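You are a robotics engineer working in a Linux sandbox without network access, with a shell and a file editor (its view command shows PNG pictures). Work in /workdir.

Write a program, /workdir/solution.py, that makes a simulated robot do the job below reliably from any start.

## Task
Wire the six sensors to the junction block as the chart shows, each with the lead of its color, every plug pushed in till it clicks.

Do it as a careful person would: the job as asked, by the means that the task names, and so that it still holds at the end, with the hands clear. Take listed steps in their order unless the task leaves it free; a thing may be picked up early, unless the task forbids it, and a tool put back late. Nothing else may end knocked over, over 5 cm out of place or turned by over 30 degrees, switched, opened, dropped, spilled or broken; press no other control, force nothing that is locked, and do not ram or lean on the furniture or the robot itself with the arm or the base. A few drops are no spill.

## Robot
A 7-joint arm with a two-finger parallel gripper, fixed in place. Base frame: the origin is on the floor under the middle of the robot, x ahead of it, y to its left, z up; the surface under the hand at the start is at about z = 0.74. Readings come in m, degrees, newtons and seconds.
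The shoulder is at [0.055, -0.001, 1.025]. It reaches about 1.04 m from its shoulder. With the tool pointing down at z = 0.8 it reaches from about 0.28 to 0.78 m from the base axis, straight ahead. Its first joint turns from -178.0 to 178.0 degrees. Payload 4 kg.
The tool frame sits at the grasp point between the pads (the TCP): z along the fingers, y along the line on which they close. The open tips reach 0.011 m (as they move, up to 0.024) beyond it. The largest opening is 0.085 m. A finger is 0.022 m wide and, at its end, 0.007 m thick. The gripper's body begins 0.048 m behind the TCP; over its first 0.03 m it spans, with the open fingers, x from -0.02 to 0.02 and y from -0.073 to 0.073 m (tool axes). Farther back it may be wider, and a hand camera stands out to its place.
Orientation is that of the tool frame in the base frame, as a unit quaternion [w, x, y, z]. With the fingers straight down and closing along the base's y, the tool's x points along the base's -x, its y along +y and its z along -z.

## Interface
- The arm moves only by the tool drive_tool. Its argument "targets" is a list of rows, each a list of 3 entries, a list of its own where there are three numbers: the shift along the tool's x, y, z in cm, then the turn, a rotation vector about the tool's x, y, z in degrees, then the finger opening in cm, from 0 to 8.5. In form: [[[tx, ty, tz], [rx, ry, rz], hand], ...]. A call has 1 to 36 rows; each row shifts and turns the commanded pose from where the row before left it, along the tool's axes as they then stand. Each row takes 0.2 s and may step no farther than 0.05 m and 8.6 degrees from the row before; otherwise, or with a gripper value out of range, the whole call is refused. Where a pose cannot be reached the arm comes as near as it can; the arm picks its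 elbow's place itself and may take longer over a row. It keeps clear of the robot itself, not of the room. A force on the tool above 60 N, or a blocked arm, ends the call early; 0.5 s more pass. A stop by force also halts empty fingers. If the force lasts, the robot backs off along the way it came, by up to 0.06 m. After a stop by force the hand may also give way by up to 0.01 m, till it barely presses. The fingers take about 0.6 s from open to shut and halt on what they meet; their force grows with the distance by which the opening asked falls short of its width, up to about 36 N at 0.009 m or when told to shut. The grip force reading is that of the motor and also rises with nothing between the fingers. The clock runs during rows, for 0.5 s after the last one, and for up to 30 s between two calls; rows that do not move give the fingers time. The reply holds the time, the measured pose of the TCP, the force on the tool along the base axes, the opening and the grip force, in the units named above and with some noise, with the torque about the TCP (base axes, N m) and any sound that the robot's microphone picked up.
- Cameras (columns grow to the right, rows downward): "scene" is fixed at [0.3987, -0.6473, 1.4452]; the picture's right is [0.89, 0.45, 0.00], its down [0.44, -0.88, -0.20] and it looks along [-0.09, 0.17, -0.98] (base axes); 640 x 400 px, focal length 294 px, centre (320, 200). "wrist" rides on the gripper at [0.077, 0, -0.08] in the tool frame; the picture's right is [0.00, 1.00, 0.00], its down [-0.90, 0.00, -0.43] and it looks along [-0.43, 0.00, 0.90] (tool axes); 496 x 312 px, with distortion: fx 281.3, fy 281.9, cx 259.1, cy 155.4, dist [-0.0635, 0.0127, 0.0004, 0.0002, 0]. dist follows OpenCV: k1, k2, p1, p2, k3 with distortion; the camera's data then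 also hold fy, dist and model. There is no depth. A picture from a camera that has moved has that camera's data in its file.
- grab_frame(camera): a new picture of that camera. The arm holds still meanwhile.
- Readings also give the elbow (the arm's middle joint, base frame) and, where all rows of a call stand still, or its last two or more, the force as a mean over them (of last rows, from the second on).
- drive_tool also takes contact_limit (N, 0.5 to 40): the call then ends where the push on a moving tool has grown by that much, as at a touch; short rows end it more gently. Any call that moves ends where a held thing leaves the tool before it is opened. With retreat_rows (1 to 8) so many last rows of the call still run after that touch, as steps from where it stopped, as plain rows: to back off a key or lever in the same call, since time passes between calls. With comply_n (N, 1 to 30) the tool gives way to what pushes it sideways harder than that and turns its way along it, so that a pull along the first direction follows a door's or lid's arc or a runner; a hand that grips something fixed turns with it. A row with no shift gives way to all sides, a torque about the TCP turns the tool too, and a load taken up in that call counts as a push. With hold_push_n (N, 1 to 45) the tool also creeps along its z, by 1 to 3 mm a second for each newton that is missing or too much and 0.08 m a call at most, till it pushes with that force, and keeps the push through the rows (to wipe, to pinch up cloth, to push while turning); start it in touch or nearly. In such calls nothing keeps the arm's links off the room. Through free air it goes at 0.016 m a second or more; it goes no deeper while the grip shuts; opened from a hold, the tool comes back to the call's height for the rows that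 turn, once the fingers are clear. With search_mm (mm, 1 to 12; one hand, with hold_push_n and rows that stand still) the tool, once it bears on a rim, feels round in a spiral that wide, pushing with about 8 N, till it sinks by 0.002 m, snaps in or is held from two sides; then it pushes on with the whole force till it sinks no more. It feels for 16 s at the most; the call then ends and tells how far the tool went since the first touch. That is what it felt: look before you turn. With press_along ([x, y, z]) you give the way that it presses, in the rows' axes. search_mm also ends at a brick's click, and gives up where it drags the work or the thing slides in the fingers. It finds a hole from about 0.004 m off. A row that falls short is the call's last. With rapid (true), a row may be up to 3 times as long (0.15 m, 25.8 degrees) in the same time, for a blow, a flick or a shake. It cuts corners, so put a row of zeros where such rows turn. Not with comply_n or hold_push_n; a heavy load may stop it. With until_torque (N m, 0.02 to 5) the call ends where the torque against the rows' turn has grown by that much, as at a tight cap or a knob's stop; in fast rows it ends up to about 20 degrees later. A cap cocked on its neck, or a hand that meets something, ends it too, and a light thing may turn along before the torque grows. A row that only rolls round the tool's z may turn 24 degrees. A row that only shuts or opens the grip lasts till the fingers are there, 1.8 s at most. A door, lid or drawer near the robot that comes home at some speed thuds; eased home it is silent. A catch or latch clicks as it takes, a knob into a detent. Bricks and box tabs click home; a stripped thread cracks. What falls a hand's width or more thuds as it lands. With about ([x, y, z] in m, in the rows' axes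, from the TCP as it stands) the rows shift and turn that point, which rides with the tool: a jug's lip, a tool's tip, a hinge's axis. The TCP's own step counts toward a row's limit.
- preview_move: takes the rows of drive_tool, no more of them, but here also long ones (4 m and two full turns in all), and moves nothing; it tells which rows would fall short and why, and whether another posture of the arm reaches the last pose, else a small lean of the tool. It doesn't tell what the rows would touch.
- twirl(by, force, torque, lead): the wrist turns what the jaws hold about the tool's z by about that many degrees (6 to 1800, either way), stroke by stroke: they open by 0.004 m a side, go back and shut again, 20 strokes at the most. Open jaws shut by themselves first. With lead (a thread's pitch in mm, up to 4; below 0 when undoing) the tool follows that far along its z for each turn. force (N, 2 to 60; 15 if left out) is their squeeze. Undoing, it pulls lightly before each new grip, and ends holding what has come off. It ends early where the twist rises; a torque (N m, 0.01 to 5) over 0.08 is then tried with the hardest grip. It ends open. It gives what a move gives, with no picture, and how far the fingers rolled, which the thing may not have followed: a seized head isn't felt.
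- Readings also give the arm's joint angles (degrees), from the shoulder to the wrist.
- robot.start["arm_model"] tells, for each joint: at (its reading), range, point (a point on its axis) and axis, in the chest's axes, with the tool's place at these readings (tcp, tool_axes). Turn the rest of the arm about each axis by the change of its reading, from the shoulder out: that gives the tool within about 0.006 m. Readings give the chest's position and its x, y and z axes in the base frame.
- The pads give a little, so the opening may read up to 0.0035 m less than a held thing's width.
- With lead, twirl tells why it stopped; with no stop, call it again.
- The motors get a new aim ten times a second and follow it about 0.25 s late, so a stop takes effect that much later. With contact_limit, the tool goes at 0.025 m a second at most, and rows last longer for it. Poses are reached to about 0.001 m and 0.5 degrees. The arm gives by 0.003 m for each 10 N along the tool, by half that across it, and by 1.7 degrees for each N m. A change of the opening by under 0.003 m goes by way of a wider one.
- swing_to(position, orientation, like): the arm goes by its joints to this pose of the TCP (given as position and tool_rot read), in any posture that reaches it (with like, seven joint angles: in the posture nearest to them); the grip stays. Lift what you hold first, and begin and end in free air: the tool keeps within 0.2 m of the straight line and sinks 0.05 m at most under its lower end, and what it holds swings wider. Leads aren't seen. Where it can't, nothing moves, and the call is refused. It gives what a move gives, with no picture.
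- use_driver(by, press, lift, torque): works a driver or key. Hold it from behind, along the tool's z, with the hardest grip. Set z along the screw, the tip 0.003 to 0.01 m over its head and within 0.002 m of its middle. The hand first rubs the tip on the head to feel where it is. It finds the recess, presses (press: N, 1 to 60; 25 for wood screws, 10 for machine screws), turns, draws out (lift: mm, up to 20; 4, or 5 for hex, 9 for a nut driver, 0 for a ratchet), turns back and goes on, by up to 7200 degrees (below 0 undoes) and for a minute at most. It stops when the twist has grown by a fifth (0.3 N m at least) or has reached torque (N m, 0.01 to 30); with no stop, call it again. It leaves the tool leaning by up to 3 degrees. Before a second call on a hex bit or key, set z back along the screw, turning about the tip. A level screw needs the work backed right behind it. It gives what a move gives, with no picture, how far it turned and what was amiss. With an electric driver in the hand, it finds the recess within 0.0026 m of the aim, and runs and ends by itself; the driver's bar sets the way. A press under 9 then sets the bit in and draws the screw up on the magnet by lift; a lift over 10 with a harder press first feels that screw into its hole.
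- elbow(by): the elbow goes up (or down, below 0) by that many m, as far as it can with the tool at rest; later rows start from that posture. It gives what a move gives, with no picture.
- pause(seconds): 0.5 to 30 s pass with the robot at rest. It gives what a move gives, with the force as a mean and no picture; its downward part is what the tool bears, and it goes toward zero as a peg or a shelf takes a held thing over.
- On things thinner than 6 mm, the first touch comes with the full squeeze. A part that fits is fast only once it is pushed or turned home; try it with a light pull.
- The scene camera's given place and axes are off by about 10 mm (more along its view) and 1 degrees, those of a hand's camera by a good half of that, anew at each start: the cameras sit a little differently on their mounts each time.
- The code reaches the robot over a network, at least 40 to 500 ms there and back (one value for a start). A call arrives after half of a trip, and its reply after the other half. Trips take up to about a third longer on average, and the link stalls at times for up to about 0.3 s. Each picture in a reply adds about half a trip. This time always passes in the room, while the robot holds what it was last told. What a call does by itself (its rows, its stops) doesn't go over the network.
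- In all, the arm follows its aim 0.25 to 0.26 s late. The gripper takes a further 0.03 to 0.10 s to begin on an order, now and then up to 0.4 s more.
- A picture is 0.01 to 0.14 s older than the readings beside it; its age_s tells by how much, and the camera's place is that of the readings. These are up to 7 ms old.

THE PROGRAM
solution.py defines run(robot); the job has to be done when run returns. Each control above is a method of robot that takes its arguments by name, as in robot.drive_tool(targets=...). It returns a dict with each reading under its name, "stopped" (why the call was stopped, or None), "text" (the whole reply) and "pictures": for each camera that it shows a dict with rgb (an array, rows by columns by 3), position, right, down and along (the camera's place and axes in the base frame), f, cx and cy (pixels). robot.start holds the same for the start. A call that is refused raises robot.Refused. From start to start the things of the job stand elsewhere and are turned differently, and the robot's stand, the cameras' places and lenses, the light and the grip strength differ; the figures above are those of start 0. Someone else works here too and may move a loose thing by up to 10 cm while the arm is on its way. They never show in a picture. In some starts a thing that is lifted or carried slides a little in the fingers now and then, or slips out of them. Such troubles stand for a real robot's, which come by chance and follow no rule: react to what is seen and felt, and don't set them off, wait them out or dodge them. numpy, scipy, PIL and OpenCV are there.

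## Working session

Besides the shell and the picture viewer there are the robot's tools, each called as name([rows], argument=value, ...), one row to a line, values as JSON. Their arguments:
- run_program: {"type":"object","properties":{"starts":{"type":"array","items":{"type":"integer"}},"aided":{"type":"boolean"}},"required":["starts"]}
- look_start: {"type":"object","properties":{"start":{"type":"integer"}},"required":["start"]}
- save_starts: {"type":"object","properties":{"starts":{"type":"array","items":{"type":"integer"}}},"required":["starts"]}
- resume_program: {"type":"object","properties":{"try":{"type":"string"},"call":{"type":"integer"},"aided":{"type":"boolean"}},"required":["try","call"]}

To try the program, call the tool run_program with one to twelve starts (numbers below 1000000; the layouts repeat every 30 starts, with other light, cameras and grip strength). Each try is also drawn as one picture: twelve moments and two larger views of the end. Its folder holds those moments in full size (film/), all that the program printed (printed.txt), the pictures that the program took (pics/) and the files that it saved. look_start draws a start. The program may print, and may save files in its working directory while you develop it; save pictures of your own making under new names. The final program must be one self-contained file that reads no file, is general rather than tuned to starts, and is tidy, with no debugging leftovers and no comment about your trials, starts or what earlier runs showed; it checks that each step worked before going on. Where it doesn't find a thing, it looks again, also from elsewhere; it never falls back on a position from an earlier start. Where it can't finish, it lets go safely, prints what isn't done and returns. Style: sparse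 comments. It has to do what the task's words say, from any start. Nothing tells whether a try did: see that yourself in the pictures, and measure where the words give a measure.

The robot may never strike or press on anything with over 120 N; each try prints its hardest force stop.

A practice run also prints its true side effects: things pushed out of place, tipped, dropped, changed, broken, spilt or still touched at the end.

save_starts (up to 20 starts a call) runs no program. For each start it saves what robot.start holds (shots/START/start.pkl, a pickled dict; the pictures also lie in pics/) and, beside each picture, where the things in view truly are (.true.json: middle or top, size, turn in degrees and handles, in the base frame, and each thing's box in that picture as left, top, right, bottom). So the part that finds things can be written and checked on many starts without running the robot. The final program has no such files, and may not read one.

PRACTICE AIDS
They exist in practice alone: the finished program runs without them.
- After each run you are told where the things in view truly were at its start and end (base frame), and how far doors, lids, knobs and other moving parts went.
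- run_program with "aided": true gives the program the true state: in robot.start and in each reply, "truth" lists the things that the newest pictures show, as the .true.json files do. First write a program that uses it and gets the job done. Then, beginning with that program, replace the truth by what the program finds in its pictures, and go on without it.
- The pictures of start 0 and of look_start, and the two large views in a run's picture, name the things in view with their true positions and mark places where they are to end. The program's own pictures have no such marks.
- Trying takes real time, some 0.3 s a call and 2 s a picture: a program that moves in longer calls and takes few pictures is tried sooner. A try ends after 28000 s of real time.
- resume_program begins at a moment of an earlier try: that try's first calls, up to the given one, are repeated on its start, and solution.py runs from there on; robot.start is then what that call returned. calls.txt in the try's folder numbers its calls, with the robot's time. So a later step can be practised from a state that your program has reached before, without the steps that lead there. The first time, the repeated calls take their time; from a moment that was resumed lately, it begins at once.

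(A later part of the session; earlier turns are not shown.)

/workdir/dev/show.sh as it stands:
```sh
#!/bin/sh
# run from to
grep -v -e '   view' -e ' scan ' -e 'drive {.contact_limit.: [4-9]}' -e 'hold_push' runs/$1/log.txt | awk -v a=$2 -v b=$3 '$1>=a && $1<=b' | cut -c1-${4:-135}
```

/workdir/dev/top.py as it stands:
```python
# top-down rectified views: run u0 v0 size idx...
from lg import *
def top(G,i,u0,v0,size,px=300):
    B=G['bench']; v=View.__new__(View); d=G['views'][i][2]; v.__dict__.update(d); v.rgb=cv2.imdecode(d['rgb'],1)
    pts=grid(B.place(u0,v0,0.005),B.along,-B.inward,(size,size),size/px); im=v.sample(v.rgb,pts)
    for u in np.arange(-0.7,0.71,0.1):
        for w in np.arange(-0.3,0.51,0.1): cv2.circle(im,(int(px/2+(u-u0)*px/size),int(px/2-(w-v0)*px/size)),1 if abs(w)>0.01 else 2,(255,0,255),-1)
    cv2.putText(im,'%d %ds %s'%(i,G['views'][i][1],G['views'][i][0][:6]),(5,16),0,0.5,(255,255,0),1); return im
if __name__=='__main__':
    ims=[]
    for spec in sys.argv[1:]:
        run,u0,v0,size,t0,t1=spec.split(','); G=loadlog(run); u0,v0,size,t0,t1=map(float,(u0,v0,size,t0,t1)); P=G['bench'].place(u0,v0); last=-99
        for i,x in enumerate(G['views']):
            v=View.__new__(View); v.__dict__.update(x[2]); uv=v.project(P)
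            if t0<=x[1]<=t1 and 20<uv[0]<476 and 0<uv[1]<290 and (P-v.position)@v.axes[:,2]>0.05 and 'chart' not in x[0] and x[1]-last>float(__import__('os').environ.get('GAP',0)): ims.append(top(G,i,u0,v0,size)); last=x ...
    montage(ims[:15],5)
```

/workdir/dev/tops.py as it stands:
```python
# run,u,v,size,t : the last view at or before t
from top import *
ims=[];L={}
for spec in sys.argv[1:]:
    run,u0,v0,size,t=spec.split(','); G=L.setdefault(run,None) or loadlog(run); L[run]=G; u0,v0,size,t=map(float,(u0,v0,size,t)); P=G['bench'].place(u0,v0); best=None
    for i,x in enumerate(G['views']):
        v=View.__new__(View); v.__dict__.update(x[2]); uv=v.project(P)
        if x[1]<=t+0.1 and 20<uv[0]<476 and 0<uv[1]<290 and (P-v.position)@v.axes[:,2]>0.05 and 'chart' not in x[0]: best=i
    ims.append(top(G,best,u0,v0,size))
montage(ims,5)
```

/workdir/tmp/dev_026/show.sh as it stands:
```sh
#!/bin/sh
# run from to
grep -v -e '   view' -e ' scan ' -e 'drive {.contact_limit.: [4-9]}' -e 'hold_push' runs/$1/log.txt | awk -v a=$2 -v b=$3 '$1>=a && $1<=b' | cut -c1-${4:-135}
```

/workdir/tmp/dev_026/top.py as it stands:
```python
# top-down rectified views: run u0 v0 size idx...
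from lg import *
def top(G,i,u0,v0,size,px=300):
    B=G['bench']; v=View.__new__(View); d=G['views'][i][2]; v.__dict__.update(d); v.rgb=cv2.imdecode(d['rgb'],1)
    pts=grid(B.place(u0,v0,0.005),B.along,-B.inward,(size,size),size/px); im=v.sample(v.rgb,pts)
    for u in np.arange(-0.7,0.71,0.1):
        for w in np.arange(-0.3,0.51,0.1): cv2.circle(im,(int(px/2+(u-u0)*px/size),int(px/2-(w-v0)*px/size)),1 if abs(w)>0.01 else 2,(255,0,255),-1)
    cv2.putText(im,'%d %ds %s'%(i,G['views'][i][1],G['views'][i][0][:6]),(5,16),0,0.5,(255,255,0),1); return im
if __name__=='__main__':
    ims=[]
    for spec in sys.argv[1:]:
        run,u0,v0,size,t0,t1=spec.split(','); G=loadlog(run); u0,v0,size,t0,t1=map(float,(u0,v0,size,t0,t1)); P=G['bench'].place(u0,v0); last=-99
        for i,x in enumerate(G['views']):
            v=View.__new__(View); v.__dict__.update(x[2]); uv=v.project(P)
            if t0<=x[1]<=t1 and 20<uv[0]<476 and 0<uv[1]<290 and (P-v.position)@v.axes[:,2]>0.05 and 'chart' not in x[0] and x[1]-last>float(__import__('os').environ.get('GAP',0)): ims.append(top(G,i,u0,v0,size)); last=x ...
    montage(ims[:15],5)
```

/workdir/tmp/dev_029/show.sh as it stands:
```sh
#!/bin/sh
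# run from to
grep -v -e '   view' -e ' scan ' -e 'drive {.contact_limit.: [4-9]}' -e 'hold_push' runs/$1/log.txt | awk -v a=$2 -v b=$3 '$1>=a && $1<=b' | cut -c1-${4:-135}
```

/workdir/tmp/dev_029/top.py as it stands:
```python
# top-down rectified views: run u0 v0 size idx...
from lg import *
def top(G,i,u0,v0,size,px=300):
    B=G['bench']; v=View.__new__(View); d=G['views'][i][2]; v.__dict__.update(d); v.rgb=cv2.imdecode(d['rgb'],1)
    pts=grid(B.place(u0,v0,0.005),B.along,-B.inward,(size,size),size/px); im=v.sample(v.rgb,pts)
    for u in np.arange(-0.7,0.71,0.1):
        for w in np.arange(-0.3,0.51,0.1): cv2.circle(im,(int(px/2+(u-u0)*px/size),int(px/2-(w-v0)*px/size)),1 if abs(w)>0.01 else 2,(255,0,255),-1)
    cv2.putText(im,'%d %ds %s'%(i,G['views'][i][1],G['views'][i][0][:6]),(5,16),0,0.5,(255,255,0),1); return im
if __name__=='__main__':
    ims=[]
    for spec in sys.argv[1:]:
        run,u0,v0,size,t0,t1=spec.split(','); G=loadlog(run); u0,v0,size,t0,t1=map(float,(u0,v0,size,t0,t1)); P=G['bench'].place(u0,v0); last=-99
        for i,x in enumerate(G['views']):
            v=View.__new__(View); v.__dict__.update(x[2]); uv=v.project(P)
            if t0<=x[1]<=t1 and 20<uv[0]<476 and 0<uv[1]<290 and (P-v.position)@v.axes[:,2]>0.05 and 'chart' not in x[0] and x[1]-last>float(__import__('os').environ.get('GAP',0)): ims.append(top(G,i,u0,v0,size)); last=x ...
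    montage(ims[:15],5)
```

View /workdir/tmp/a.png

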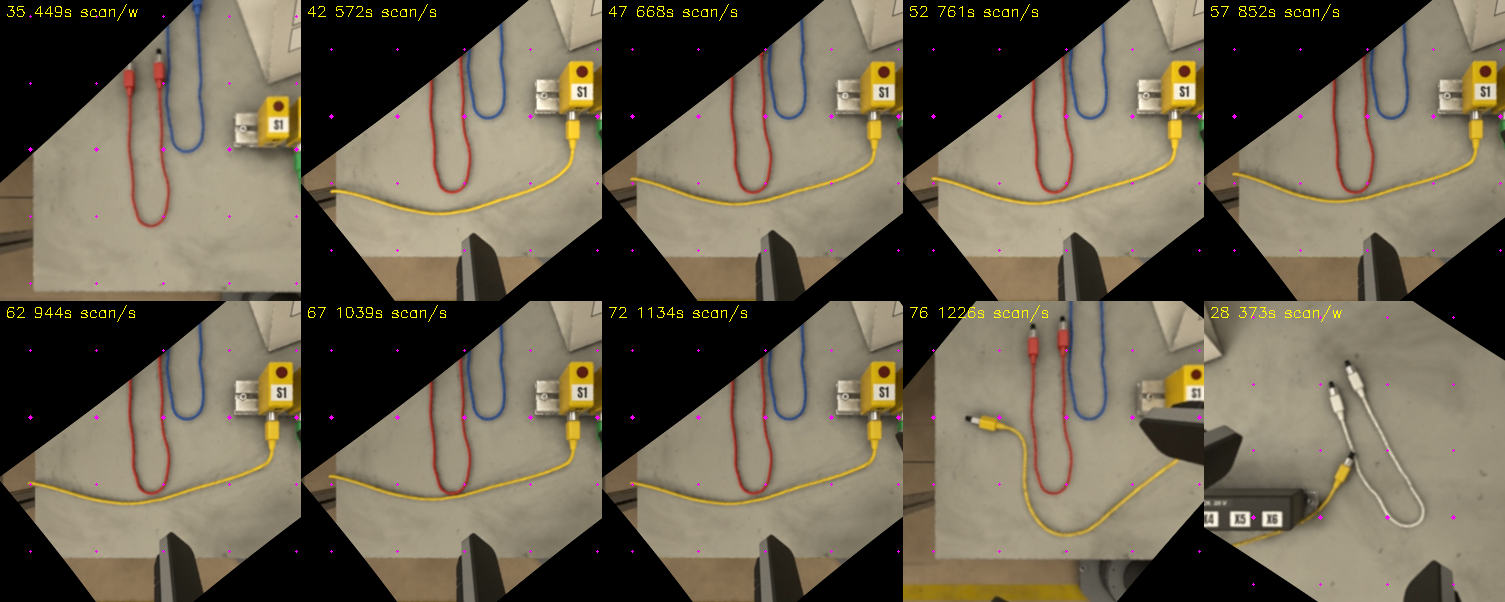

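```bash
cd /workdir; cat dev/landings.py; for b in 026 027 028 029 033 034; do python3 dev/landings.py $b; done 2>&1 | cut -c1-170 | head -150
```

```text
# for each lay: first row, laid spot, where the free plug was then seen
import re,sys,glob,numpy as np
first=dict(yellow=(-.25,.09),green=(-.21,.13),orange=(-.17,.05),blue=(-.13,.21),red=(-.09,.25),white=(-.05,.17))
for pat in sys.argv[1:]:
  for f in sorted(glob.glob('runs/%s_*/log.txt'%pat)):
    L=open(f).read().split('\n'); col=None; out=[]
    for i,l in enumerate(L):
        m=re.search(r' take ([a-z]+)\[(\S+), (\S+),.*flip(\S+) tilt(\S+) roll(\S+)',l)
        if m: col=m[1]; src=float(m[2]); over=abs(float(m[3])+0.025)<0.002; st=m[4],m[5],m[6]
        m=re.search(r' laid \[(\S+), (\S+),',l)
        if m:
            u,v=float(m[1]),float(m[2]); u0=first[col][u>0]
            nxt=next((x for x in L[i:] if ' scan ' in x),'')
            ps=re.findall(col+r'\[(\S+), (\S+), (\S+)\] y(\S+)',nxt)
            out.append('%s%s%s %.2f(%.2f,%.2f)->%s'%(col[:3],'^'*over,'x'*(src*u<0),abs(u0),abs(u),v,','.join('%.2f %.2f y%d'%(np.sign(u)*float(p[0]),float(p[1]),-np.sign(u)*int(p[3])) for p in ps) or 'NONE'))
    print(f.split('/')[1],' | '.join(out))
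026_start31 yel 0.09(0.47,-0.04)->0.45 -0.08 y81 | blu 0.13(0.42,-0.03)->0.40 -0.04 y45 | gre 0.21(0.42,-0.01)->0.42 -0.02 y31 | whi 0.17(0.43,-0.03)->0.42 -0.01 y40 | or
026_start32 blu 0.13(0.41,-0.02)->0.30 -0.01 y23 | blu^ 0.13(0.41,-0.02)->0.41 -0.03 y47 | yel 0.09(0.41,-0.00)->0.41 -0.02 y85 | red 0.09(0.42,-0.01)->NONE | red^ 0.09(0
026_start37 blu 0.13(0.40,-0.02)->0.42 -0.06 y55 | whi 0.17(0.42,-0.01)->0.44 -0.02 y43 | yel 0.09(0.42,-0.01)->0.31 -0.00 y34 | gre 0.21(0.41,-0.02)->0.45 -0.00 y37 | re
026_start41 blu 0.13(0.40,-0.02)->0.39 -0.02 y40 | red 0.09(0.42,-0.01)->0.35 -0.02 y42 | yel 0.09(0.41,-0.02)->NONE | gre 0.21(0.42,-0.01)->NONE | gre^ 0.21(0.45,-0.04)-
026_start46 blu 0.13(0.41,-0.02)->0.41 -0.00 y56 | ora 0.05(0.42,-0.01)->0.31 -0.01 y40 | red 0.09(0.42,-0.01)->0.33 -0.00 y34 | yel 0.09(0.42,-0.01)->NONE | yel^ 0.09(0.
026_start52 yel 0.09(0.46,-0.03)->0.26 -0.04 y9 | whi 0.17(0.43,-0.03)->0.30 0.01 y15 | whi^ 0.17(0.45,-0.04)->0.46 -0.05 y53 | red 0.09(0.42,-0.01)->NONE | red^ 0.09(0.4
027_start25 
028_start4 
029_start34 gre 0.21(0.41,-0.02)->0.41 -0.04 y37 | whi 0.17(0.45,-0.05)->0.42 -0.04 y43 | blux 0.21(0.42,-0.04)->0.40 -0.04 y23 | yelx 0.25(0.41,-0.02)->NONE | redx 0.25(
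029_start62 yelx 0.25(0.41,-0.02)->0.41 -0.05 y64 | whi 0.17(0.40,-0.02)->0.36 -0.01 y22 | gre 0.21(0.41,-0.02)->0.42 -0.00 y29 | orax 0.17(0.41,-0.02)->0.41 -0.03 y40 | 
029_start67 whi 0.17(0.41,-0.02)->0.40 0.01 y27 | gre 0.21(0.38,-0.06)->0.43 -0.03 y36 | yelx 0.25(0.40,-0.03)->0.43 -0.01 y22 | blu 0.13(0.40,-0.03)->0.36 -0.05 y41 | re
029_start71 whi 0.17(0.45,-0.04)->0.43 -0.06 y49 | gre 0.21(0.41,-0.04)->0.45 0.01 y31 | yelx 0.25(0.43,-0.02)->0.37 -0.05 y-9 | blu 0.13(0.41,-0.02)->0.41 -0.03 y48 | re
029_start76 blux 0.21(0.41,-0.02)->0.35 -0.00 y1 | gre 0.21(0.41,-0.02)->0.44 -0.01 y34 | orax 0.17(0.41,-0.02)->0.31 0.03 y7 | ora^ 0.17(0.45,-0.04)->0.43 -0.03 y44 | re
029_start82 whi 0.17(0.41,-0.02)->0.42 -0.01 y38 | gre 0.21(0.49,-0.05)->0.47 -0.07 y51 | redx 0.25(0.41,-0.02)->0.42 0.01 y16 | blux 0.21(0.41,-0.02)->0.42 0.07 y25 | or
033_start106 gre 0.21(0.41,-0.02)->0.41 -0.00 y25 | orax 0.17(0.41,-0.02)->0.32 -0.01 y10 | blux 0.21(0.41,-0.02)->0.36 -0.01 y5 | whi 0.17(0.41,-0.02)->0.43 -0.02 y41 | 
033_start112 gre 0.21(0.49,-0.05)->0.46 -0.04 y43 | orax 0.17(0.38,-0.05)->0.30 -0.03 y1 | yelx 0.25(0.51,-0.05)->NONE | yel^ 0.25(0.51,-0.05)->NONE | yel^ 0.25(0.51,-0.0
033_start49 orax 0.17(0.45,-0.06)->0.44 -0.08 y56 | yelx 0.25(0.49,-0.04)->0.42 -0.09 y22 | whi 0.17(0.41,-0.02)->0.49 -0.04 y82 | gre 0.21(0.48,-0.03)->0.49 -0.03 y55 | 
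033_start55 gre 0.21(0.43,-0.03)->0.43 -0.03 y33 | orax 0.17(0.43,-0.03)->0.43 -0.04 y46 | whi 0.17(0.41,-0.02)->0.41 -0.03 y41 | yel 0.25(0.45,0.01)->0.45 0.05 y13 | red
033_start64 orax 0.17(0.41,-0.02)->0.39 -0.01 y31 | whi 0.17(0.45,-0.04)->0.42 -0.07 y56 | yelx 0.25(0.41,-0.02)->0.31 -0.03 y-16 | blux 0.21(0.41,-0.02)->0.37 -0.03 y17
033_start97 gre 0.21(0.38,-0.06)->0.36 -0.04 y26 | orax 0.17(0.39,-0.06)->0.32 -0.02 y0 | yelx 0.25(0.39,-0.06)->0.43 -0.07 y29 | blux 0.21(0.38,-0.03)->0.41 -0.00 y28 | 
034_start127 gre 0.21(0.38,-0.06)->0.42 -0.03 y33 | whi 0.17(0.41,-0.02)->0.42 -0.05 y43 | yelx 0.25(0.42,-0.04)->0.45 -0.02 y28 | blux 0.21(0.41,-0.02)->0.42 -0.01 y32 |
034_start136 gre 0.21(0.41,-0.02)->0.43 -0.01 y32 | orax 0.17(0.41,-0.02)->0.42 -0.02 y41 | blux 0.21(0.41,-0.02)->0.35 -0.02 y3 | redx 0.25(0.41,-0.02)->0.46 0.08 y6,0.5
034_start142 gre 0.21(0.49,-0.05)->0.46 -0.00 y40 | orax 0.17(0.38,-0.05)->0.37 -0.09 y38 | yelx 0.25(0.50,-0.05)->NONE | yel^ 0.25(0.50,-0.05)->NONE | yel^ 0.25(0.51,-0.
034_start94 yelx 0.25(0.41,-0.03)->-0.61 -0.13 y-3 | gre 0.21(0.41,-0.02)->0.41 -0.01 y33 | redx 0.25(0.39,-0.04)->0.42 -0.01 y21 | orax 0.17(0.41,-0.02)->0.40 -0.04 y41 
```

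```bash
cd /workdir; dev/show.sh 034_start94 1050 1700 170; grep " scan " runs/034_start94/log.txt | awk '$1>1100 && $1<1640' | cut -c1-160
```

```text
1061.8 WIRE blue[0.343, -0.011, 0.007] y-6 p0 b0.92 n0.80 flip1 tilt0 roll0 op0.026 cost0.0 direct ['X']
1069.1  sight blue[0.344, -0.011, 0.007] y-8 p0 b0.94 n0.88
1069.1  take blue[0.344, -0.011, 0.007] y-8 p0 b0.94 n0.88 flip1 tilt0 roll0 op0.026 cost0.0 direct 
1078.3  took 0.0154 c[0.4, -0.0, 17.7] pitch0.0 yaw0.0 off [-0.1  0.8 -0.8]
1112.2  refit c[0.8, -0.0, 17.9] pitch-0.0 yaw-0.0 0.0146
1124.2  pushed True ['snap'] off [0.2 0.6 1.4]
1138.7 SEARCH white
1195.6 DRAG white
1195.6  hold [0.212, -0.107, 0.025] 0.014
1204.4  hold [0.199, -0.117, 0.025] 0.014
1213.3  draw near
1269.2 SEARCH white
1298.3 WIRE white[0.453, 0.287, 0.007] y-165 p0 b0.58 n0.52 flip-1 tilt40 roll-9 op0.026 cost5.3 INDIRECT []
1308.3 !! TROUBLE in sight the plug is not where it was | None | w 0.0259 [0.456, 0.216, 0.098] 
1333.0 SEARCH white
1366.7 DRAG white
1366.7  hold [0.448, 0.211, 0.028] 0.014
1371.2  hold [0.448, 0.21, 0.028] 0.026
1396.0  set down [0.34, 0.18, 0.0]
1399.8 WIRE white[0.278, 0.195, 0.007] y65 p0 b0.85 n0.48 flip1 tilt10 roll0 op0.026 cost0.8 direct []
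1405.2 !! TROUBLE in sight the plug is not where it was | None | w 0.0258 [0.272, 0.199, 0.116] 
1428.2 SEARCH white
1457.9 DRAG white
1457.9  hold [0.468, 0.28, 0.027] 0.026
1465.8  hold [0.484, 0.283, 0.027] 0.026
1482.5  draw near
1538.6 WIRE white[0.368, 0.17, 0.007] y36 p0 b0.88 n0.77 flip1 tilt10 roll0 op0.026 cost0.3 direct []
1543.8  sight white[0.339, 0.206, 0.007] y41 p0 b0.90 n0.86
1543.8  take white[0.339, 0.206, 0.007] y41 p0 b0.90 n0.86 flip1 tilt20 roll0 op0.026 cost0.7 direct DRIFT [ 8.9 -0.9  0. ]
1551.2  took 0.0149 c[-1.8, 0.0, 20.3] pitch20.1 yaw0.0 off [60.  -5.2 -0.5]
1589.9  laid [0.41, -0.02, 0.0]
1597.9  refit c[-18.1, -0.6, 13.8] pitch18.0 yaw-0.0 0.0146
1597.9 !! TROUBLE in line_up the plug has turned in the fingers | None | w 0.0146 [0.17, -0.065, 0.081] 
1624.0  set down [0.32, 0.14, 0.0]
1646.4 WIRE white[0.32, 0.141, 0.007] y3 p0 b0.86 n0.76 flip1 tilt0 roll0 op0.026 cost0.0 direct []
1670.1  sight white[0.321, 0.141, 0.007] y4 p0 b0.93 n0.84
1670.1  take white[0.321, 0.141, 0.007] y4 p0 b0.93 n0.84 flip1 tilt0 roll0 op0.026 cost0.0 direct 
1677.0  took 0.0153 c[0.3, -0.0, 19.2] pitch0.2 yaw0.0 off [-0.4  0.2  0.7]
1138.7 scan white[0.306, 0.047, 0.007] y-36 p0 b0.56 n0.83
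1162.3 scan white[0.306, 0.047, 0.007] y-35 p0 b0.57 n0.83
1174.2 scan white[0.306, 0.047, 0.007] y-35 p0 b0.57 n0.83
1183.1 scan white[0.306, 0.047, 0.007] y-35 p0 b0.57 n0.83
1191.2 scan white[0.306, 0.047, 0.007] y-35 p0 b0.57 n0.83
1195.6 scan white[0.306, 0.047, 0.007] y-35 p0 b0.67 n0.85
1204.4 scan white[0.306, 0.047, 0.007] y-35 p0 b0.67 n0.85
1269.2 scan 
1292.9 scan 
1298.3 scan white[0.453, 0.287, 0.007] y-165 p0 b0.58 n0.52
1333.0 scan 
1357.4 scan 
1362.8 scan 
1366.7 scan white[0.452, 0.286, 0.007] y4 p0 b0.90 n0.89 crowded; white[0.466, 0.304, 0.007] y-1 p0 b0.86 n0.83 crowded
1371.2 scan white[0.452, 0.286, 0.007] y4 p0 b0.90 n0.89 crowded; white[0.466, 0.304, 0.007] y-1 p0 b0.86 n0.83 crowded
1399.8 scan white[0.278, 0.195, 0.007] y65 p0 b0.85 n0.48
1428.2 scan 
1452.0 scan 
1457.9 scan 
1465.8 scan 
1538.6 scan white[0.368, 0.17, 0.007] y36 p0 b0.88 n0.77; white[0.44, 0.187, 0.007] y7 p0 b0.90 n0.83
```

```bash
cd /workdir; R=034_start94; python3 dev/tops.py $R,0.35,0.1,0.55,180 $R,0.35,0.05,0.55,420 $R,0.35,0.05,0.55,900 $R,0.3,-0.02,0.45,1196 $R,0.3,-0.05,0.45,1205 $R,0.42,0.15,0.5,1270 $R,0.42,0.2,0.45,1299 $R,0.45,0.2,0.45,1372 $R,0.35,0.2,0.45,1400 $R,0.3,0.2,0.45,1406 $R,0.35,0.25,0.55,1429 $R,0.35,0.25,0.55,1458 $R,0.45,0.28,0.45,1466 $R,0.4,0.12,0.45,1539 $R,0.35,0.2,0.45,1544
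```

```text
(no output)
```

View /workdir/tmp/a.png

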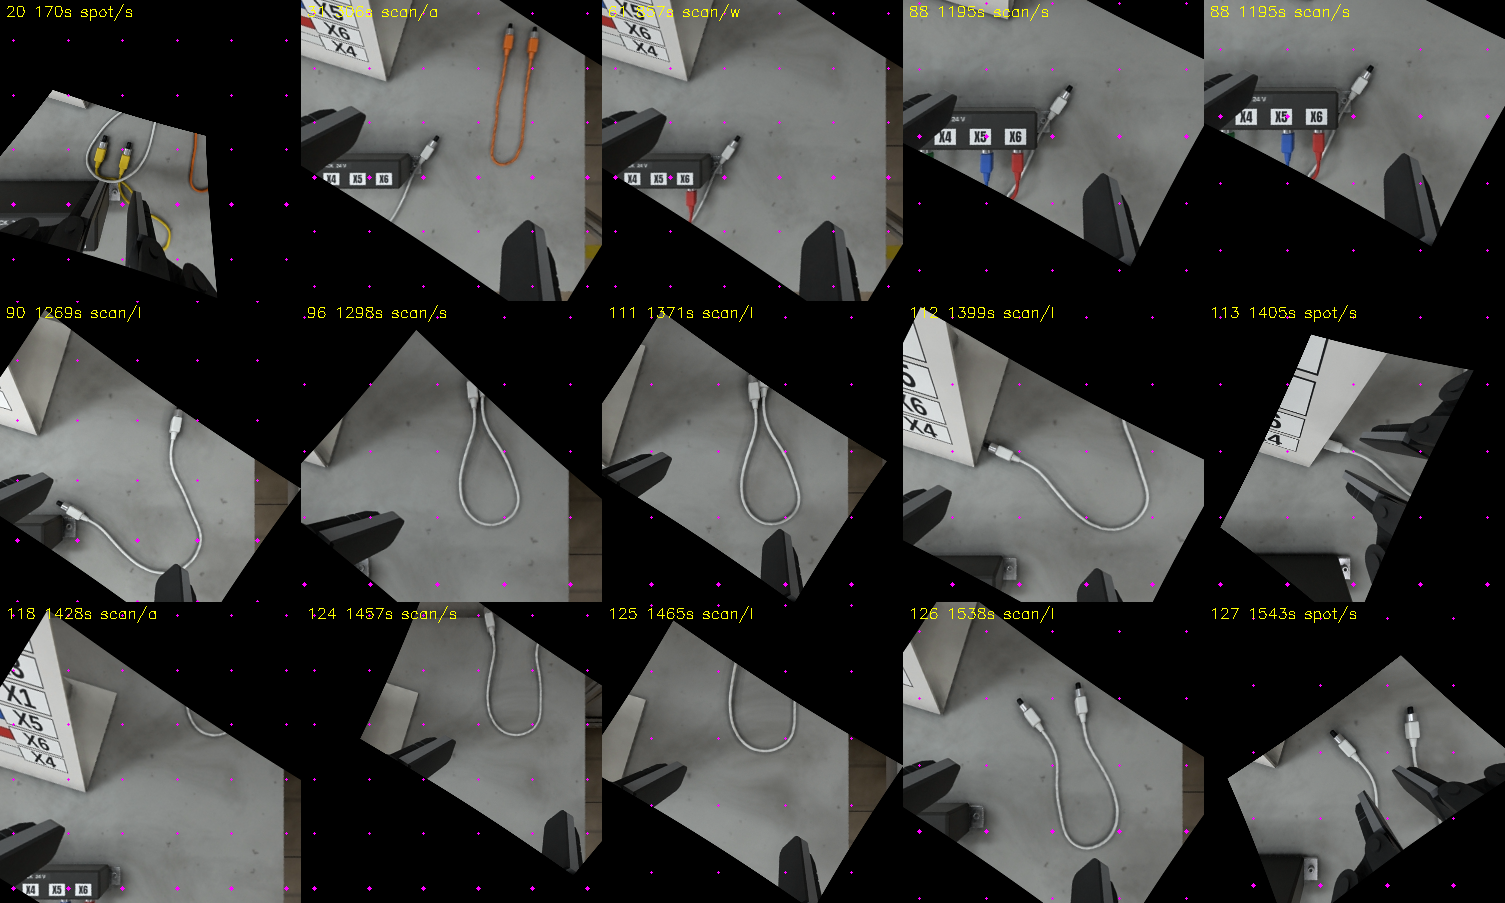

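```bash
cd /workdir; cat dev/t11.py; python3 dev/t11.py 034_start94; grep -v "   view\|drive" runs/034_start94/log.txt | awk '$1<330' | cut -c1-700; R=034_start94; python3 dev/tops.py $R,0.35,0.1,0.5,160 $R,0.33,0.05,0.25,160 $R,0.33,0.05,0.25,175  $R,0.35,0.05,0.6,270 $R,-0.45,-0.05,0.5,275
```

```text
# offline: replay the first scan of logged runs and show the planner's first choices
from lg import *
def job(run,upto=None):
    G=loadlog(run); s=int(run.split('start')[1])%30
    class FR: start=pickle.load(open(f'shots/{s}/start.pkl','rb'))
    J=Job(FR); J.bench=B=G['bench']; J.wiring=G['wiring']; J.mount=G['mount']
    idx=[i for i,x in enumerate(G['views']) if x[0].startswith('scan/work')][:5]
    B.record([getview(G,i)[0] for i in idx],COLOURS); return J
if __name__=='__main__':
  for run in sys.argv[1:]:
    J=job(run); B=J.bench; out=[]; t=time.time(); left=list(COLOURS)
    while left:
        g=J.choose(left)
        if not g: out.append('none for %s'%left); break
        c=g.plug.colour; k=J.row_for(g.plug); T,cost=J.landing(c,k)
        out.append('%s%s%s%s p%.1f v%d (%.2f %.2f c%.2f)'%(c[:3],'' if g.direct else '-I','*'*bool(SIDES[k]!=J.side_of(g.plug.centre)),k,B.peril(c),B.covered_by(c,[o for o in left if o!=c]),*B.local(T)[:2],cost))
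        left.remove(c); B.layers['table']+=ndimage.maximum_filter(B.layers[c],5); B.layers[c][:]=0; B.loose=[p for p in B.loose if p.colour!=c]
        for kk in 'SX':
            s,i=J.socket(c,kk); B.seated[c,kk]=Plug(c,s-SEATED*i,i)
    print(run,' '.join(out),'%ds'%(time.time()-t))
034_start94 greS p0.5 v0 (-0.41 -0.02 c0.00) red*X p1.0 v0 (0.46 -0.05 c0.03) ora*S p0.5 v0 (-0.41 -0.02 c0.00) whiX p0.3 v0 (0.45 -0.04 c0.02) yel*S p0.0 v0 (-0.41 -0.02 c0.00) blu*X p0.0 v0 (0.41 -0.02 c0.00) 10s
 120.8 prepared {'yellow': (0, 1), 'green': (1, 2), 'orange': (2, 0), 'blue': (3, 4), 'red': (4, 5), 'white': (5, 3)} [-0.0086 -0.0071  0.0118  0.0057 -0.0037  0.0058]
 143.1 scan yellow[0.302, 0.082, 0.007] y-16 p0 b0.95 n0.82; red[-0.437, 0.127, 0.007] y-33 p0 b0.93 n0.89 crowded; yellow[0.259, 0.094, 0.007] y-16 p0 b0.94 n0.80; white[0.39, 0.211, 0.007] y-35 p0 b0.89 n0.80; red[-0.475, 0.151, 0.007] y-32 p0 b0.91 n0.87; white[0.353, 0.236, 0.007] y-34 p0 b0.91 n0.84; green[-0.408, 0.23, 0.007] y-16 p0 b0.90 n0.78; green[-0.451, 0.243, 0.007] y-16 p0 b0.88 n0.77; orange[0.453, 0.246, 0.007] y-7 p0 b0.94 n0.76; blue[-0.247, 0.212, 0.007] y-14 p0 b0.92 n0.78; orange[0.498, 0.24, 0.007] y-7 p0 b0.93 n0.78; blue[-0.203, 0.201, 0.007] y-14 p0 b0.92 n0.76; yellow[0.608, -0.129, 0.007] y-6 p0 b0.62 n0.31
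 143.1 WIRE yellow[0.302, 0.082, 0.007] y-16 p0 b0.95 n0.82 flip1 tilt0 roll0 op0.026 cost0.0 direct []
 170.8  sight yellow[0.303, 0.082, 0.007] y-17 p0 b0.96 n0.88
 170.8  take yellow[0.303, 0.082, 0.007] y-17 p0 b0.96 n0.88 flip1 tilt0 roll0 op0.026 cost0.0 direct 
 179.0  took 0.0152 c[-0.1, -0.0, 18.6] pitch-0.1 yaw-0.0 off [-0.2 -0.2  0. ]
 231.7  laid [-0.41, -0.03, 0.0]
 239.8  refit c[-1.1, -0.1, 19.1] pitch-1.1 yaw0.4 0.0147
 248.1  pushed True ['snap'] off [-0.   0.4  0.6]
 267.7 scan white[0.306, 0.048, 0.007] y-35 p0 b0.56 n0.85; orange[0.453, 0.246, 0.007] y-7 p0 b0.94 n0.76; orange[0.498, 0.24, 0.007] y-7 p0 b0.92 n0.77; red[-0.437, 0.127, 0.007] y-33 p0 b0.90 n0.82 crowded; blue[-0.247, 0.212, 0.007] y-14 p0 b0.92 n0.68; blue[-0.203, 0.201, 0.007] y-15 p0 b0.91 n0.50; yellow[0.609, -0.129, 0.007] y-3 p0 b0.58 n0.33; red[-0.475, 0.151, 0.007] y-32 p0 b0.91 n0.87; green[-0.408, 0.23, 0.007] y-16 p0 b0.90 n0.78; green[-0.451, 0.243, 0.007] y-16 p0 b0.88 n0.77
 267.7 WIRE yellow[0.609, -0.129, 0.007] y-3 p0 b0.58 n0.33 flip1 tilt10 roll0 op0.026 cost0.3 direct ['S']
 282.1 !! TROUBLE in sight the plug is not where it was | None | w 0.0255 [0.608, -0.148, 0.116] 
 306.7 scan red[-0.437, 0.127, 0.007] y-33 p0 b0.93 n0.89 crowded; white[0.306, 0.047, 0.007] y-35 p0 b0.57 n0.84; red[-0.475, 0.151, 0.007] y-32 p0 b0.90 n0.88; green[-0.408, 0.23, 0.007] y-16 p0 b0.90 n0.77; yellow[-0.305, -0.025, 0.007] y-11 p0 b0.94 n0.49; orange[0.453, 0.246, 0.007] y-7 p0 b0.94 n0.76; green[-0.451, 0.243, 0.007] y-16 p0 b0.89 n0.80; blue[-0.247, 0.212, 0.007] y-14 p0 b0.93 n0.76; orange[0.498, 0.24, 0.007] y-7 p0 b0.93 n0.78; blue[-0.203, 0.201, 0.007] y-13 p0 b0.92 n0.77; yellow[0.608, -0.13, 0.007] y-8 p0 b0.55 n0.30
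 306.7 WIRE yellow[-0.305, -0.025, 0.007] y-11 p0 b0.94 n0.49 flip1 tilt0 roll0 op0.026 cost0.8 direct ['S']
 320.7  sight yellow[-0.305, -0.024, 0.007] y-12 p0 b0.95 n0.67
 320.7  take yellow[-0.305, -0.024, 0.007] y-12 p0 b0.95 n0.67 flip1 tilt0 roll0 op0.026 cost0.8 direct 
 329.6  took 0.0151 c[0.0, -0.0, 18.5] pitch-0.1 yaw0.0 off [ 0.3  0.3 -0.1]
```

View /workdir/tmp/a.png

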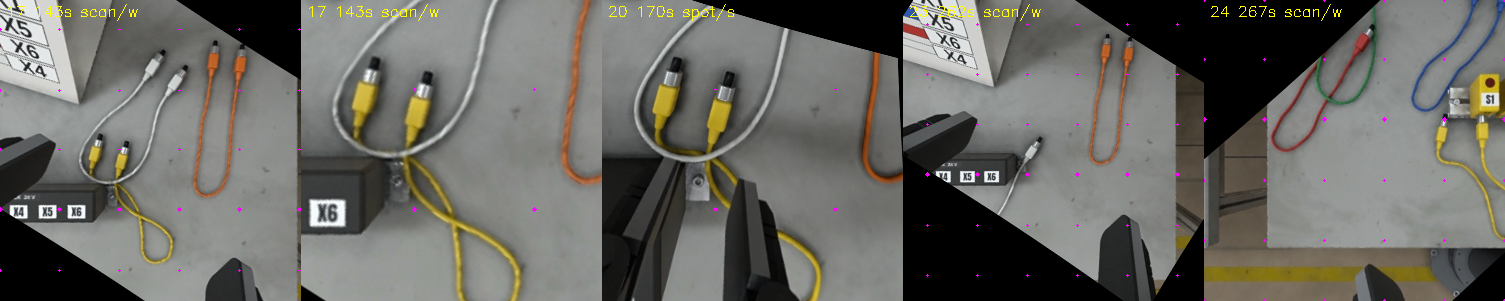

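```bash
cd /workdir; cat dev/p2_view.py; sed -n 1,286p dev/p1_base.py
```

```text
# ------------------------------------------------------------------ camera

CAMERA_IN_TOOL = np.array([0.077, 0.0, -0.08])
CAMERA_LEAN = rad(25.45)
CAMERA_AXES = turn([0, -CAMERA_LEAN, 0]) @ turn([0, 0, np.pi / 2])


class View:
    """A picture of the hand camera with its pose, set right by the mount's error."""

    def __init__(self, picture, arm, mount):
        self.rgb = np.asarray(picture["rgb"])
        self.opening, self.time = arm.width, arm.time
        u, _, vt = np.linalg.svd(np.column_stack([picture["right"], picture["down"], picture["along"]]))
        self.given_axes = u @ vt
        self.tcp, self.tool = arm.position, self.given_axes @ CAMERA_AXES.T
        self.focal = np.array([picture["f"], picture.get("fy", picture["f"])])
        self.centre = np.array([picture["cx"], picture["cy"]])
        self.dist = np.array(picture.get("dist", np.zeros(5)), float)
        self.correct(mount)

    def correct(self, mount):
        self.position = self.tcp + self.tool @ (CAMERA_IN_TOOL + mount[:3])
        self.axes = self.given_axes @ turn(mount[3:6])

    def project(self, points):
        q = (np.asarray(points) - self.position) @ self.axes
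        depth = np.maximum(q[..., 2], 1e-3)
        x, y = np.clip(q[..., 0] / depth, -1.6, 1.6), np.clip(q[..., 1] / depth, -1.6, 1.6)
        k1, k2, p1, p2, k3 = self.dist
        r2 = x * x + y * y
        gain = 1 + r2 * (k1 + r2 * (k2 + r2 * k3))
        u = x * gain + 2 * p1 * x * y + p2 * (r2 + 2 * x * x)
        v = y * gain + p1 * (r2 + 2 * y * y) + 2 * p2 * x * y
        return np.stack([u, v], -1) * self.focal + self.centre

    def rays(self, pixels):
        K = np.array([[self.focal[0], 0, self.centre[0]], [0, self.focal[1], self.centre[1]], [0, 0, 1]])
        pixels = np.asarray(pixels, float)
        xy = cv2.undistortPoints(pixels.reshape(-1, 1, 2), K, self.dist).reshape(pixels.shape)
        return np.concatenate([xy, np.ones(xy.shape[:-1] + (1,))], -1) @ self.axes.T

    def on_level(self, pixels, z):
        rays = self.rays(pixels)
        return self.position + rays * (z - self.position[2]) / rays[..., 2:]

    def sample(self, image, points, border=0):
        uv = self.project(points).astype(np.float32)
        return cv2.remap(image, uv[..., 0], uv[..., 1], cv2.INTER_LINEAR, borderValue=(border,) * 3)

    def unhidden(self):
        """1 where the picture shows the room and not the fingers."""
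        mask = np.ones(self.rgb.shape[:2], np.float32)
        for side, sections in product((-1, 1), (slice(0, 3), slice(2, 5))):
            self.blank(mask, self.tcp + finger(self.opening, side)[sections].reshape(-1, 3) @ self.tool.T)
        return cv2.erode(mask, np.ones((7, 7)))

    def sort_colours(self, solids=()):
        """Maps each tint, leaving out the fingers and the known things that look like it."""
        unhidden = self.unhidden()
        self.clear = {name: unhidden.copy() for name in (*COLOURS, "black", "table")}
        for solid in solids:
            mask = np.ones_like(unhidden)
            self.blank(mask, solid.corners)
            for name in (*solid.looks, "table"):
                self.clear[name] *= cv2.erode(mask, np.ones((3, 3)))
        maps = tints(self.rgb, table_colour(self.rgb[self.clear["table"] > 0] if self.clear["table"].any() else self.rgb[0]))
        self.maps = {name: image * self.clear[name] for name, image in maps.items()}

    def shows(self, points):
        return self.sample(self.clear["table"], np.reshape(points, (1, -1, 3))).min() > 0.99

    def blank(self, mask, corners):
        """Clears a convex thing's outline in the mask."""
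        steps = np.linspace(0, 1, 7)[:, None, None, None]
        points = (corners[:, None] * steps + corners[None] * (1 - steps)).reshape(-1, 3)
        points = points[(points - self.position) @ self.axes[:, 2] > 0.01]
        if len(points) > 2:
            cv2.fillConvexPoly(mask, cv2.convexHull(np.round(self.project(points)).astype(np.int32)), 0)


def grid(centre, across, along, size, step):
    """Points of a plane: columns go along `across`, rows along `along`."""
    a, b = ((np.arange(2 * n + 1) - n) * step for n in np.round(np.array(size) / step / 2).astype(int))
    return centre + a[None, :, None] * across + b[:, None, None] * along


def pose_to_see(point, yaw, tilt, distance, above=rad(8)):
    """The tool pose that has the point a little above the middle of the picture."""
    R = tool_axes(yaw, tilt)
    lean = CAMERA_LEAN - above
    return point - R @ (CAMERA_IN_TOOL + distance * np.array([-np.sin(lean), 0, np.cos(lean)])), R


def peak(score):
    """Column, row (to a fraction, from the middle) and height of the highest point."""
    i, j = np.unravel_index(np.argmax(score), score.shape)
    place = []
    for line, k in ((score[i], j), (score[:, j], i)):
        shift = 0.0
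        if 0 < k < len(line) - 1:
            shift = 0.5 * (line[k + 1] - line[k - 1]) / max(2 * line[k] - line[k - 1] - line[k + 1], 1e-9)
        place.append(k + shift - (len(line) - 1) / 2)
    return place[0], place[1], float(score[i, j])


def correlate(channels, seen, patterns, mask, least=0.6):
    """Normalised correlation of a pattern with the seen part of a picture, at every place."""
    def total(image, kernel):
        return cv2.filter2D(image.astype(np.float32), -1, kernel.astype(np.float32), borderType=cv2.BORDER_CONSTANT)

    count = np.maximum(total(seen, mask), 1.0)
    both = spread = contrast = 0
    for image, pattern in zip(channels, patterns):
        a, b = total(image * seen, mask), total(seen, pattern * mask)
        both = both + total(image * seen, pattern * mask) - a * b / count
        spread = spread + total(image * image * seen, mask) - a * a / count
        contrast = contrast + total(seen, pattern * pattern * mask) - b * b / count
    score = both / np.sqrt((np.maximum(spread, 0) + 1e-3 * count) * np.maximum(contrast, 1e-3))
    share = count / mask.sum()
    return np.where(share > least, score * share ** 0.25, -1.0)


# ----------------------------------------------------------------- colours

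HUES = {"red": (-25, 11, 0.77), "orange": (11, 36, 1.1), "yellow": (36, 75, 1.0),
        "green": (100, 175, 0.58), "blue": (195, 255, 0.84)}   # from, to (degrees), usual chroma
COLOURS = (*HUES, "white")


def ramp(x, low, high):
    return np.clip((x - low) / (high - low), 0, 1)


def tints(rgb, grey):
    """For each colour, black and bare table, how much each pixel looks like it beside the given grey."""
    image = rgb.astype(np.float32) / grey.astype(np.float32)
    top, bottom = image.max(2), image.min(2)
    hue = (cv2.cvtColor(image / 8, cv2.COLOR_RGB2HSV)[..., 0] + 60) % 360 - 60
    saturation = (top - bottom) / np.maximum(top, 0.5)
    vivid = ramp(saturation, 0.15, 0.4)
    maps = {name: vivid * ramp(top - bottom, 0.15 * chroma, 0.7 * chroma) * ramp(hue, low - 3, low + 3) * ramp(hue, high + 3, high - 3)
            for name, (low, high, chroma) in HUES.items()}
    plain = np.where((vivid > 0.3) | (top < 0.6), 1.0, bottom)
    around = cv2.medianBlur(np.clip(100 * plain, 80, 255).astype(np.uint8), 61) / np.float32(100)
    maps["white"] = ramp(bottom / around, 1.05, 1.35) * (1 - vivid)
    maps["black"] = ramp(top / np.minimum(around, 1), 0.75, 0.25)
    maps["table"] = ramp(saturation, 0.2, 0.1) * ramp(top, 0.4, 0.55) * (1 - maps["white"])
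    return maps


def table_colour(pixels):
    """The usual shade among the light and weakly coloured pixels."""
    pixels = pixels.astype(np.float32)
    top, bottom = pixels.max(1), pixels.min(1)
    plain = pixels[(bottom > 0.62 * top) & (top > 0.5 * np.percentile(top, 75))]
    return np.maximum(np.median(plain if len(plain) else pixels, 0), 1)
"""Wires six sensors to a junction block as the chart behind them shows."""
from contextlib import suppress
from itertools import combinations, product

import cv2
import numpy as np
from scipy import ndimage
from scipy.optimize import least_squares, linear_sum_assignment, minimize
from scipy.spatial import ConvexHull, cKDTree
from scipy.spatial.transform import Rotation, Slerp

UP = np.array([0.0, 0.0, 1.0])
rad = np.radians


class Trouble(Exception):
    """A step that did not work."""


class Empty(Trouble):
    """The fingers closed on nothing."""


# ---------------------------------------------------------------- geometry

def unit(v):
    v = np.asarray(v, float)
    return v / np.linalg.norm(v)


def heading(yaw):
    return np.array([np.cos(yaw), np.sin(yaw), 0.0])


def bearing(v):
    return float(np.arctan2(v[1], v[0]))


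def wrap(angle):
    return (angle + np.pi) % (2 * np.pi) - np.pi


def turn(rotvec):
    return cv2.Rodrigues(np.asarray(rotvec, float))[0]


def rotvec(matrix):
    return Rotation.from_matrix(matrix).as_rotvec()


def tool_axes(yaw, tilt=0.0):
    """Fingers down and leaning by tilt toward yaw, the camera on that side."""
    z = np.sin(tilt) * heading(yaw) - np.cos(tilt) * UP
    x = np.cos(tilt) * heading(yaw) + np.sin(tilt) * UP
    return np.column_stack([x, np.cross(z, x), z])


def box(origin, across, along, xs, ys, zs):
    return np.array([origin + x * across + y * along + z * UP for x, y, z in product(xs, ys, zs)])


class Solid:
    """A convex thing to keep clear of; `looks` names the tints it may be mistaken for."""

    def __init__(self, corners, looks=()):
        self.corners, self.looks = corners, looks
        self.planes = ConvexHull(corners).equations

    def distance(self, points):
        return (points @ self.planes[:, :3].T + self.planes[:, 3]).max(-1)


def climb(score, steps):
    """The offsets from zero at which score is highest, and its value there."""
    steps = np.array(steps, float)
    x = np.zeros(len(steps))
    for size in (1.0, 0.4):
        simplex = x + size * np.vstack([np.zeros(len(x)), np.eye(len(x))])
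        result = minimize(lambda y: -score(y * steps), x, method="Nelder-Mead",
                          options=dict(initial_simplex=simplex, xatol=0.04, fatol=np.inf, maxfev=60 * len(x)))
        x = result.x
    return x * steps, -result.fun


# --------------------------------------------------------------------- arm

FINGER_TIP = 0.0243   # beyond the TCP, when nearly shut
TABLE_Z = 0.74


def finger(opening, side):
    """Four corners at each of five cross-sections of a finger, from its tip back, in tool axes."""
    gap, back = opening / 2, 0.0133 * (opening / 0.085) ** 3
    sections = [(0.011, gap, gap + 0.0075, FINGER_TIP - back), (0.012, gap, gap + 0.013, 0.013 - back),
                (0.014, gap, gap + 0.016, -0.005 - back), (0.02, gap - 0.005, gap + 0.033, -0.027 - back),
                (0.02, 0.0, 0.066 + 0.15 * gap, -0.068 - back)]
    return np.array([[(a * x, side * y, z) for a in (-1, 1) for y in (inner, outer)] for x, inner, outer, z in sections])


def hand_balls(opening):
    """Middles (tool axes) and radii of balls that cover the fingers, the cameras and the wrist."""
    ends = np.array([finger(opening, side) for side in (-1, 1)])
    cuts = np.concatenate([ends[:, :-1] * s + ends[:, 1:] * (1 - s) for s in np.linspace(0, 1, 5)])
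    rim = [np.outer((a, 1 - a), (b, 1 - b)).ravel() for a, b in product(np.linspace(0, 1, 5), (0, 0.5, 1)) if a % 1 * (b % 1) == 0]
    fingers = (np.array(rim) @ cuts).reshape(-1, 3)
    rest = np.array([(0, 0, -z, 0.043) for z in np.arange(0.1, 0.32, 0.035)]
                    + [(0.05, 0, -0.1, 0.022), (0.085, 0, -0.093, 0.026), (-0.055, 0, -0.13, 0.025),
                       (0.06, -0.03, -0.18, 0.028), (0.06, 0.03, -0.18, 0.028)])
    return np.vstack([fingers, rest[:, :3]]), np.concatenate([np.zeros(len(fingers)), rest[:, 3]])


def cylindrical(p, R):
    """A pose as bearing, radius, height, yaw against the bearing, and lean."""
    side = bearing(p)
    R = turn(-side * UP) @ R
    hinge = np.cross(-UP, R[:, 2])
    lean = hinge * np.arccos(np.clip(-R[2, 2], -1, 1)) / max(np.linalg.norm(hinge), 1e-9)
    return np.array([side, np.hypot(p[0], p[1]), p[2], bearing(turn(-lean) @ R[:, 0]), lean[0], lean[1]])


def route(stops):
    """Poses from stop to stop that go round the robot and keep the last joint off its limit."""
    poses = []
    for start, goal in zip(stops, stops[1:]):
        a, b = cylindrical(*start), cylindrical(*goal)
        n = int(max(np.linalg.norm(goal[0] - start[0]) / 0.035, np.abs(b - a)[3:].max() / 0.11)) + 1
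        for side, r, z, yaw, *lean in np.linspace(a, b, n + 1)[1:]:
            poses.append((r * heading(side) + z * UP, turn(side * UP) @ turn([*lean, 0]) @ tool_axes(yaw)))
    return poses


class Kinematics:
    def __init__(self, start):
        model = start["arm_model"]
        chest = np.array(start["chest position"])
        frame = np.array(start["chest axes"]).T
        self.at = rad(model["at"])
        self.low, self.high = rad(model["range"]).T
        self.points = np.array(model["point"]) @ frame.T + chest
        self.axes = np.array([unit(frame @ a) for a in model["axis"]])
        self.tcp = frame @ model["tcp"] + chest
        self.tool = Rotation.from_matrix(frame @ np.array(model["tool_axes"]).T).as_matrix()

    def forward(self, q):
        R, t = np.eye(3), np.zeros(3)
        points, axes = [], []
        for point, axis, angle in zip(self.points, self.axes, q - self.at):
            points.append(R @ point + t)
            axes.append(R @ axis)
            R = R @ turn(axis * angle)
            t = points[-1] - R @ point
        p = R @ self.tcp + t
        axes = np.array(axes)
        return p, R @ self.tool, np.hstack([np.cross(axes, p - np.array(points)), axes]).T, points

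    def solve(self, p, R, margin=rad(4)):
        """Joint angles with the elbow up that reach the pose, or None."""
        side = bearing(p - 0.3 * R[:, 2])
        q = np.array([side, 0.7, 0.0, 1.5, 0.0, 0.6, wrap(bearing(R[:, 1]) + np.pi / 2 - side)])
        low, high = self.low + margin, self.high - margin
        low[3] = max(low[3], rad(18))
        weights = np.array([1.0, 1.0, 0.3, 1.0, 0.5, 1.0, 1.0])
        for _ in range(60):
            at, axes, J, _ = self.forward(q)
            error = np.concatenate([p - at, 0.3 * rotvec(R @ axes.T)])
            if np.linalg.norm(error) < 5e-4:
                return q
            J[3:] *= 0.3
            free = weights.copy()
            for _ in range(2):
                step = free * (J.T @ np.linalg.solve((J * free) @ J.T + 1e-4 * np.eye(6), error))
                free[((q <= low) & (step < 0)) | ((q >= high) & (step > 0))] = 0
            q = np.clip(q + step * min(1.0, 0.4 / max(np.abs(step).max(), 1e-9)), low, high)
        return None

    def forearm(self, q):
        points = self.forward(q)[3]
        return np.linspace(points[3], points[5], 8)

    @staticmethod
    def stable(q):
        """Whether the elbow is up and ahead of the shoulder; rows keep such a posture."""
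        return q is not None and q[1] > rad(7) and abs(q[2]) < rad(75)

    def near(self, p, R):
        """The pose itself or else one close to it that a stable posture reaches."""
        outward = heading(bearing(p))
        shifts = (0, -0.05, -0.1, -0.15) + (0.05, 0.1) * bool(p[2] > TABLE_Z + 0.3)
        for lean, shift in sorted(product(range(-60, 61, 10), shifts), key=lambda x: abs(x[0]) + 500 * abs(x[1])):
            pose = p + shift * outward, turn(rad(lean) * np.cross(outward, UP)) @ R
            if self.stable(self.solve(*pose)):
                return pose
        return p, R


class Arm:
    """Drives the tool to poses in the base frame."""

    def __init__(self, robot):
        self.robot = robot
        self.kinematics = Kinematics(robot.start)
        self.sounds = []
        self.read(robot.start)
        self.opening = min(0.085, self.width)

    def read(self, reply):
        self.reply, self.time = reply, reply["time_s"]
        self.position = np.array(reply["position"], float)
        w, x, y, z = reply["tool_rot"]
        self.axes = Rotation.from_quat([x, y, z, w]).as_matrix()
        self.force = np.array(reply.get("mean force", reply["contact_force"]), float)
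        self.width, self.joints = reply["width"], rad(reply["joint angles"])
        if reply.get("heard"):
            self.sounds.append(str(reply["heard"]))
        return reply

    def clicked(self):
        return any("snap" in sound or "click" in sound for sound in self.sounds)

    def drive(self, rows, rest=0, **options):
        """Runs rows of (shift, turn); tells whether all of them ran."""
        rows = [[(100 * np.asarray(shift)).tolist(), np.degrees(spin).tolist(), 100 * self.opening]
                for shift, spin in list(rows) + [(np.zeros(3), np.zeros(3))] * rest]
        for i in range(0, len(rows), 36):
            reply = self.read(self.robot.drive_tool(targets=rows[i:i + 36], **options))
            if reply["stopped"] or "out of reach" in reply["text"]:
                return False
        return True

    def follow(self, poses, step=0.04, swivel=8.0, **options):
        rows, p0, R0 = [], self.position, self.axes
        for p, R in poses:
            spin = rotvec(R0.T @ R)
            n = int(max(np.linalg.norm(p - p0) / step, np.degrees(np.linalg.norm(spin)) / swivel)) + 1
            rows += [((R0 @ turn(spin * i / n)).T @ (p - p0) / n, spin / n) for i in range(n)]
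            p0, R0 = p, R
        return self.drive(rows, **options)

    def glide(self, poses, step):
        """Follows the poses with soft starts and stops, so that what hangs from the hand doesn't swing."""
        places, axes = zip((self.position, self.axes), *poses)
        turns = Rotation.from_matrix(np.array(axes))
        rows = np.maximum(np.linalg.norm(np.diff(places, axis=0), axis=1) / step, (turns[:-1].inv() * turns[1:]).magnitude() / rad(5))
        marks = np.cumsum([0, *(rows + 1e-6)])
        calls = int(marks[-1] / 29) + 1
        progress = np.cumsum(np.tile(np.convolve(np.ones(int(marks[-1] / calls) + 1), np.ones(6)), calls))
        for times in np.split(progress / progress[-1] * marks[-1], calls):
            between = np.column_stack([np.interp(times, marks, x) for x in np.transpose(places)])
            if not self.follow(zip(between, Slerp(marks, turns)(times).as_matrix())):
                return False
        return True

    def move(self, p, R=None, **options):
        return self.follow([(p, self.axes if R is None else R)], **options)

    def shift(self, by, step=0.04, **options):
        n = int(np.linalg.norm(by) / step) + 1
        return self.drive([(self.axes.T @ by / n, np.zeros(3))] * n, **options)

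    def miss(self, p, R):
        return np.linalg.norm(p - self.position), np.degrees(np.linalg.norm(rotvec(R @ self.axes.T)))

    def settle(self, p, R, within=0.0005, tries=4):
        """Corrects the pose till the readings agree with it."""
        for _ in range(tries):
            off, askew = self.miss(p, R)
            if off < within and askew < 0.5:
                break
            self.move(p, R if askew > 0.4 else self.axes, step=0.02, rest=1)
        off, askew = self.miss(p, R)
        return off < 0.003 and askew < 2

    def grip(self, opening):
        self.opening = opening
        self.drive([], rest=2)

    def swing(self, p, R):
        q = self.kinematics.solve(p, R)
        if q is None:
            return False
        x, y, z, w = Rotation.from_matrix(R).as_quat().tolist()
        try:
            self.read(self.robot.swing_to(position=p.tolist(), orientation=[w, x, y, z], like=np.degrees(q).tolist()))
        except self.robot.Refused:
            return False
        return self.miss(p, R)[0] < 0.01
```

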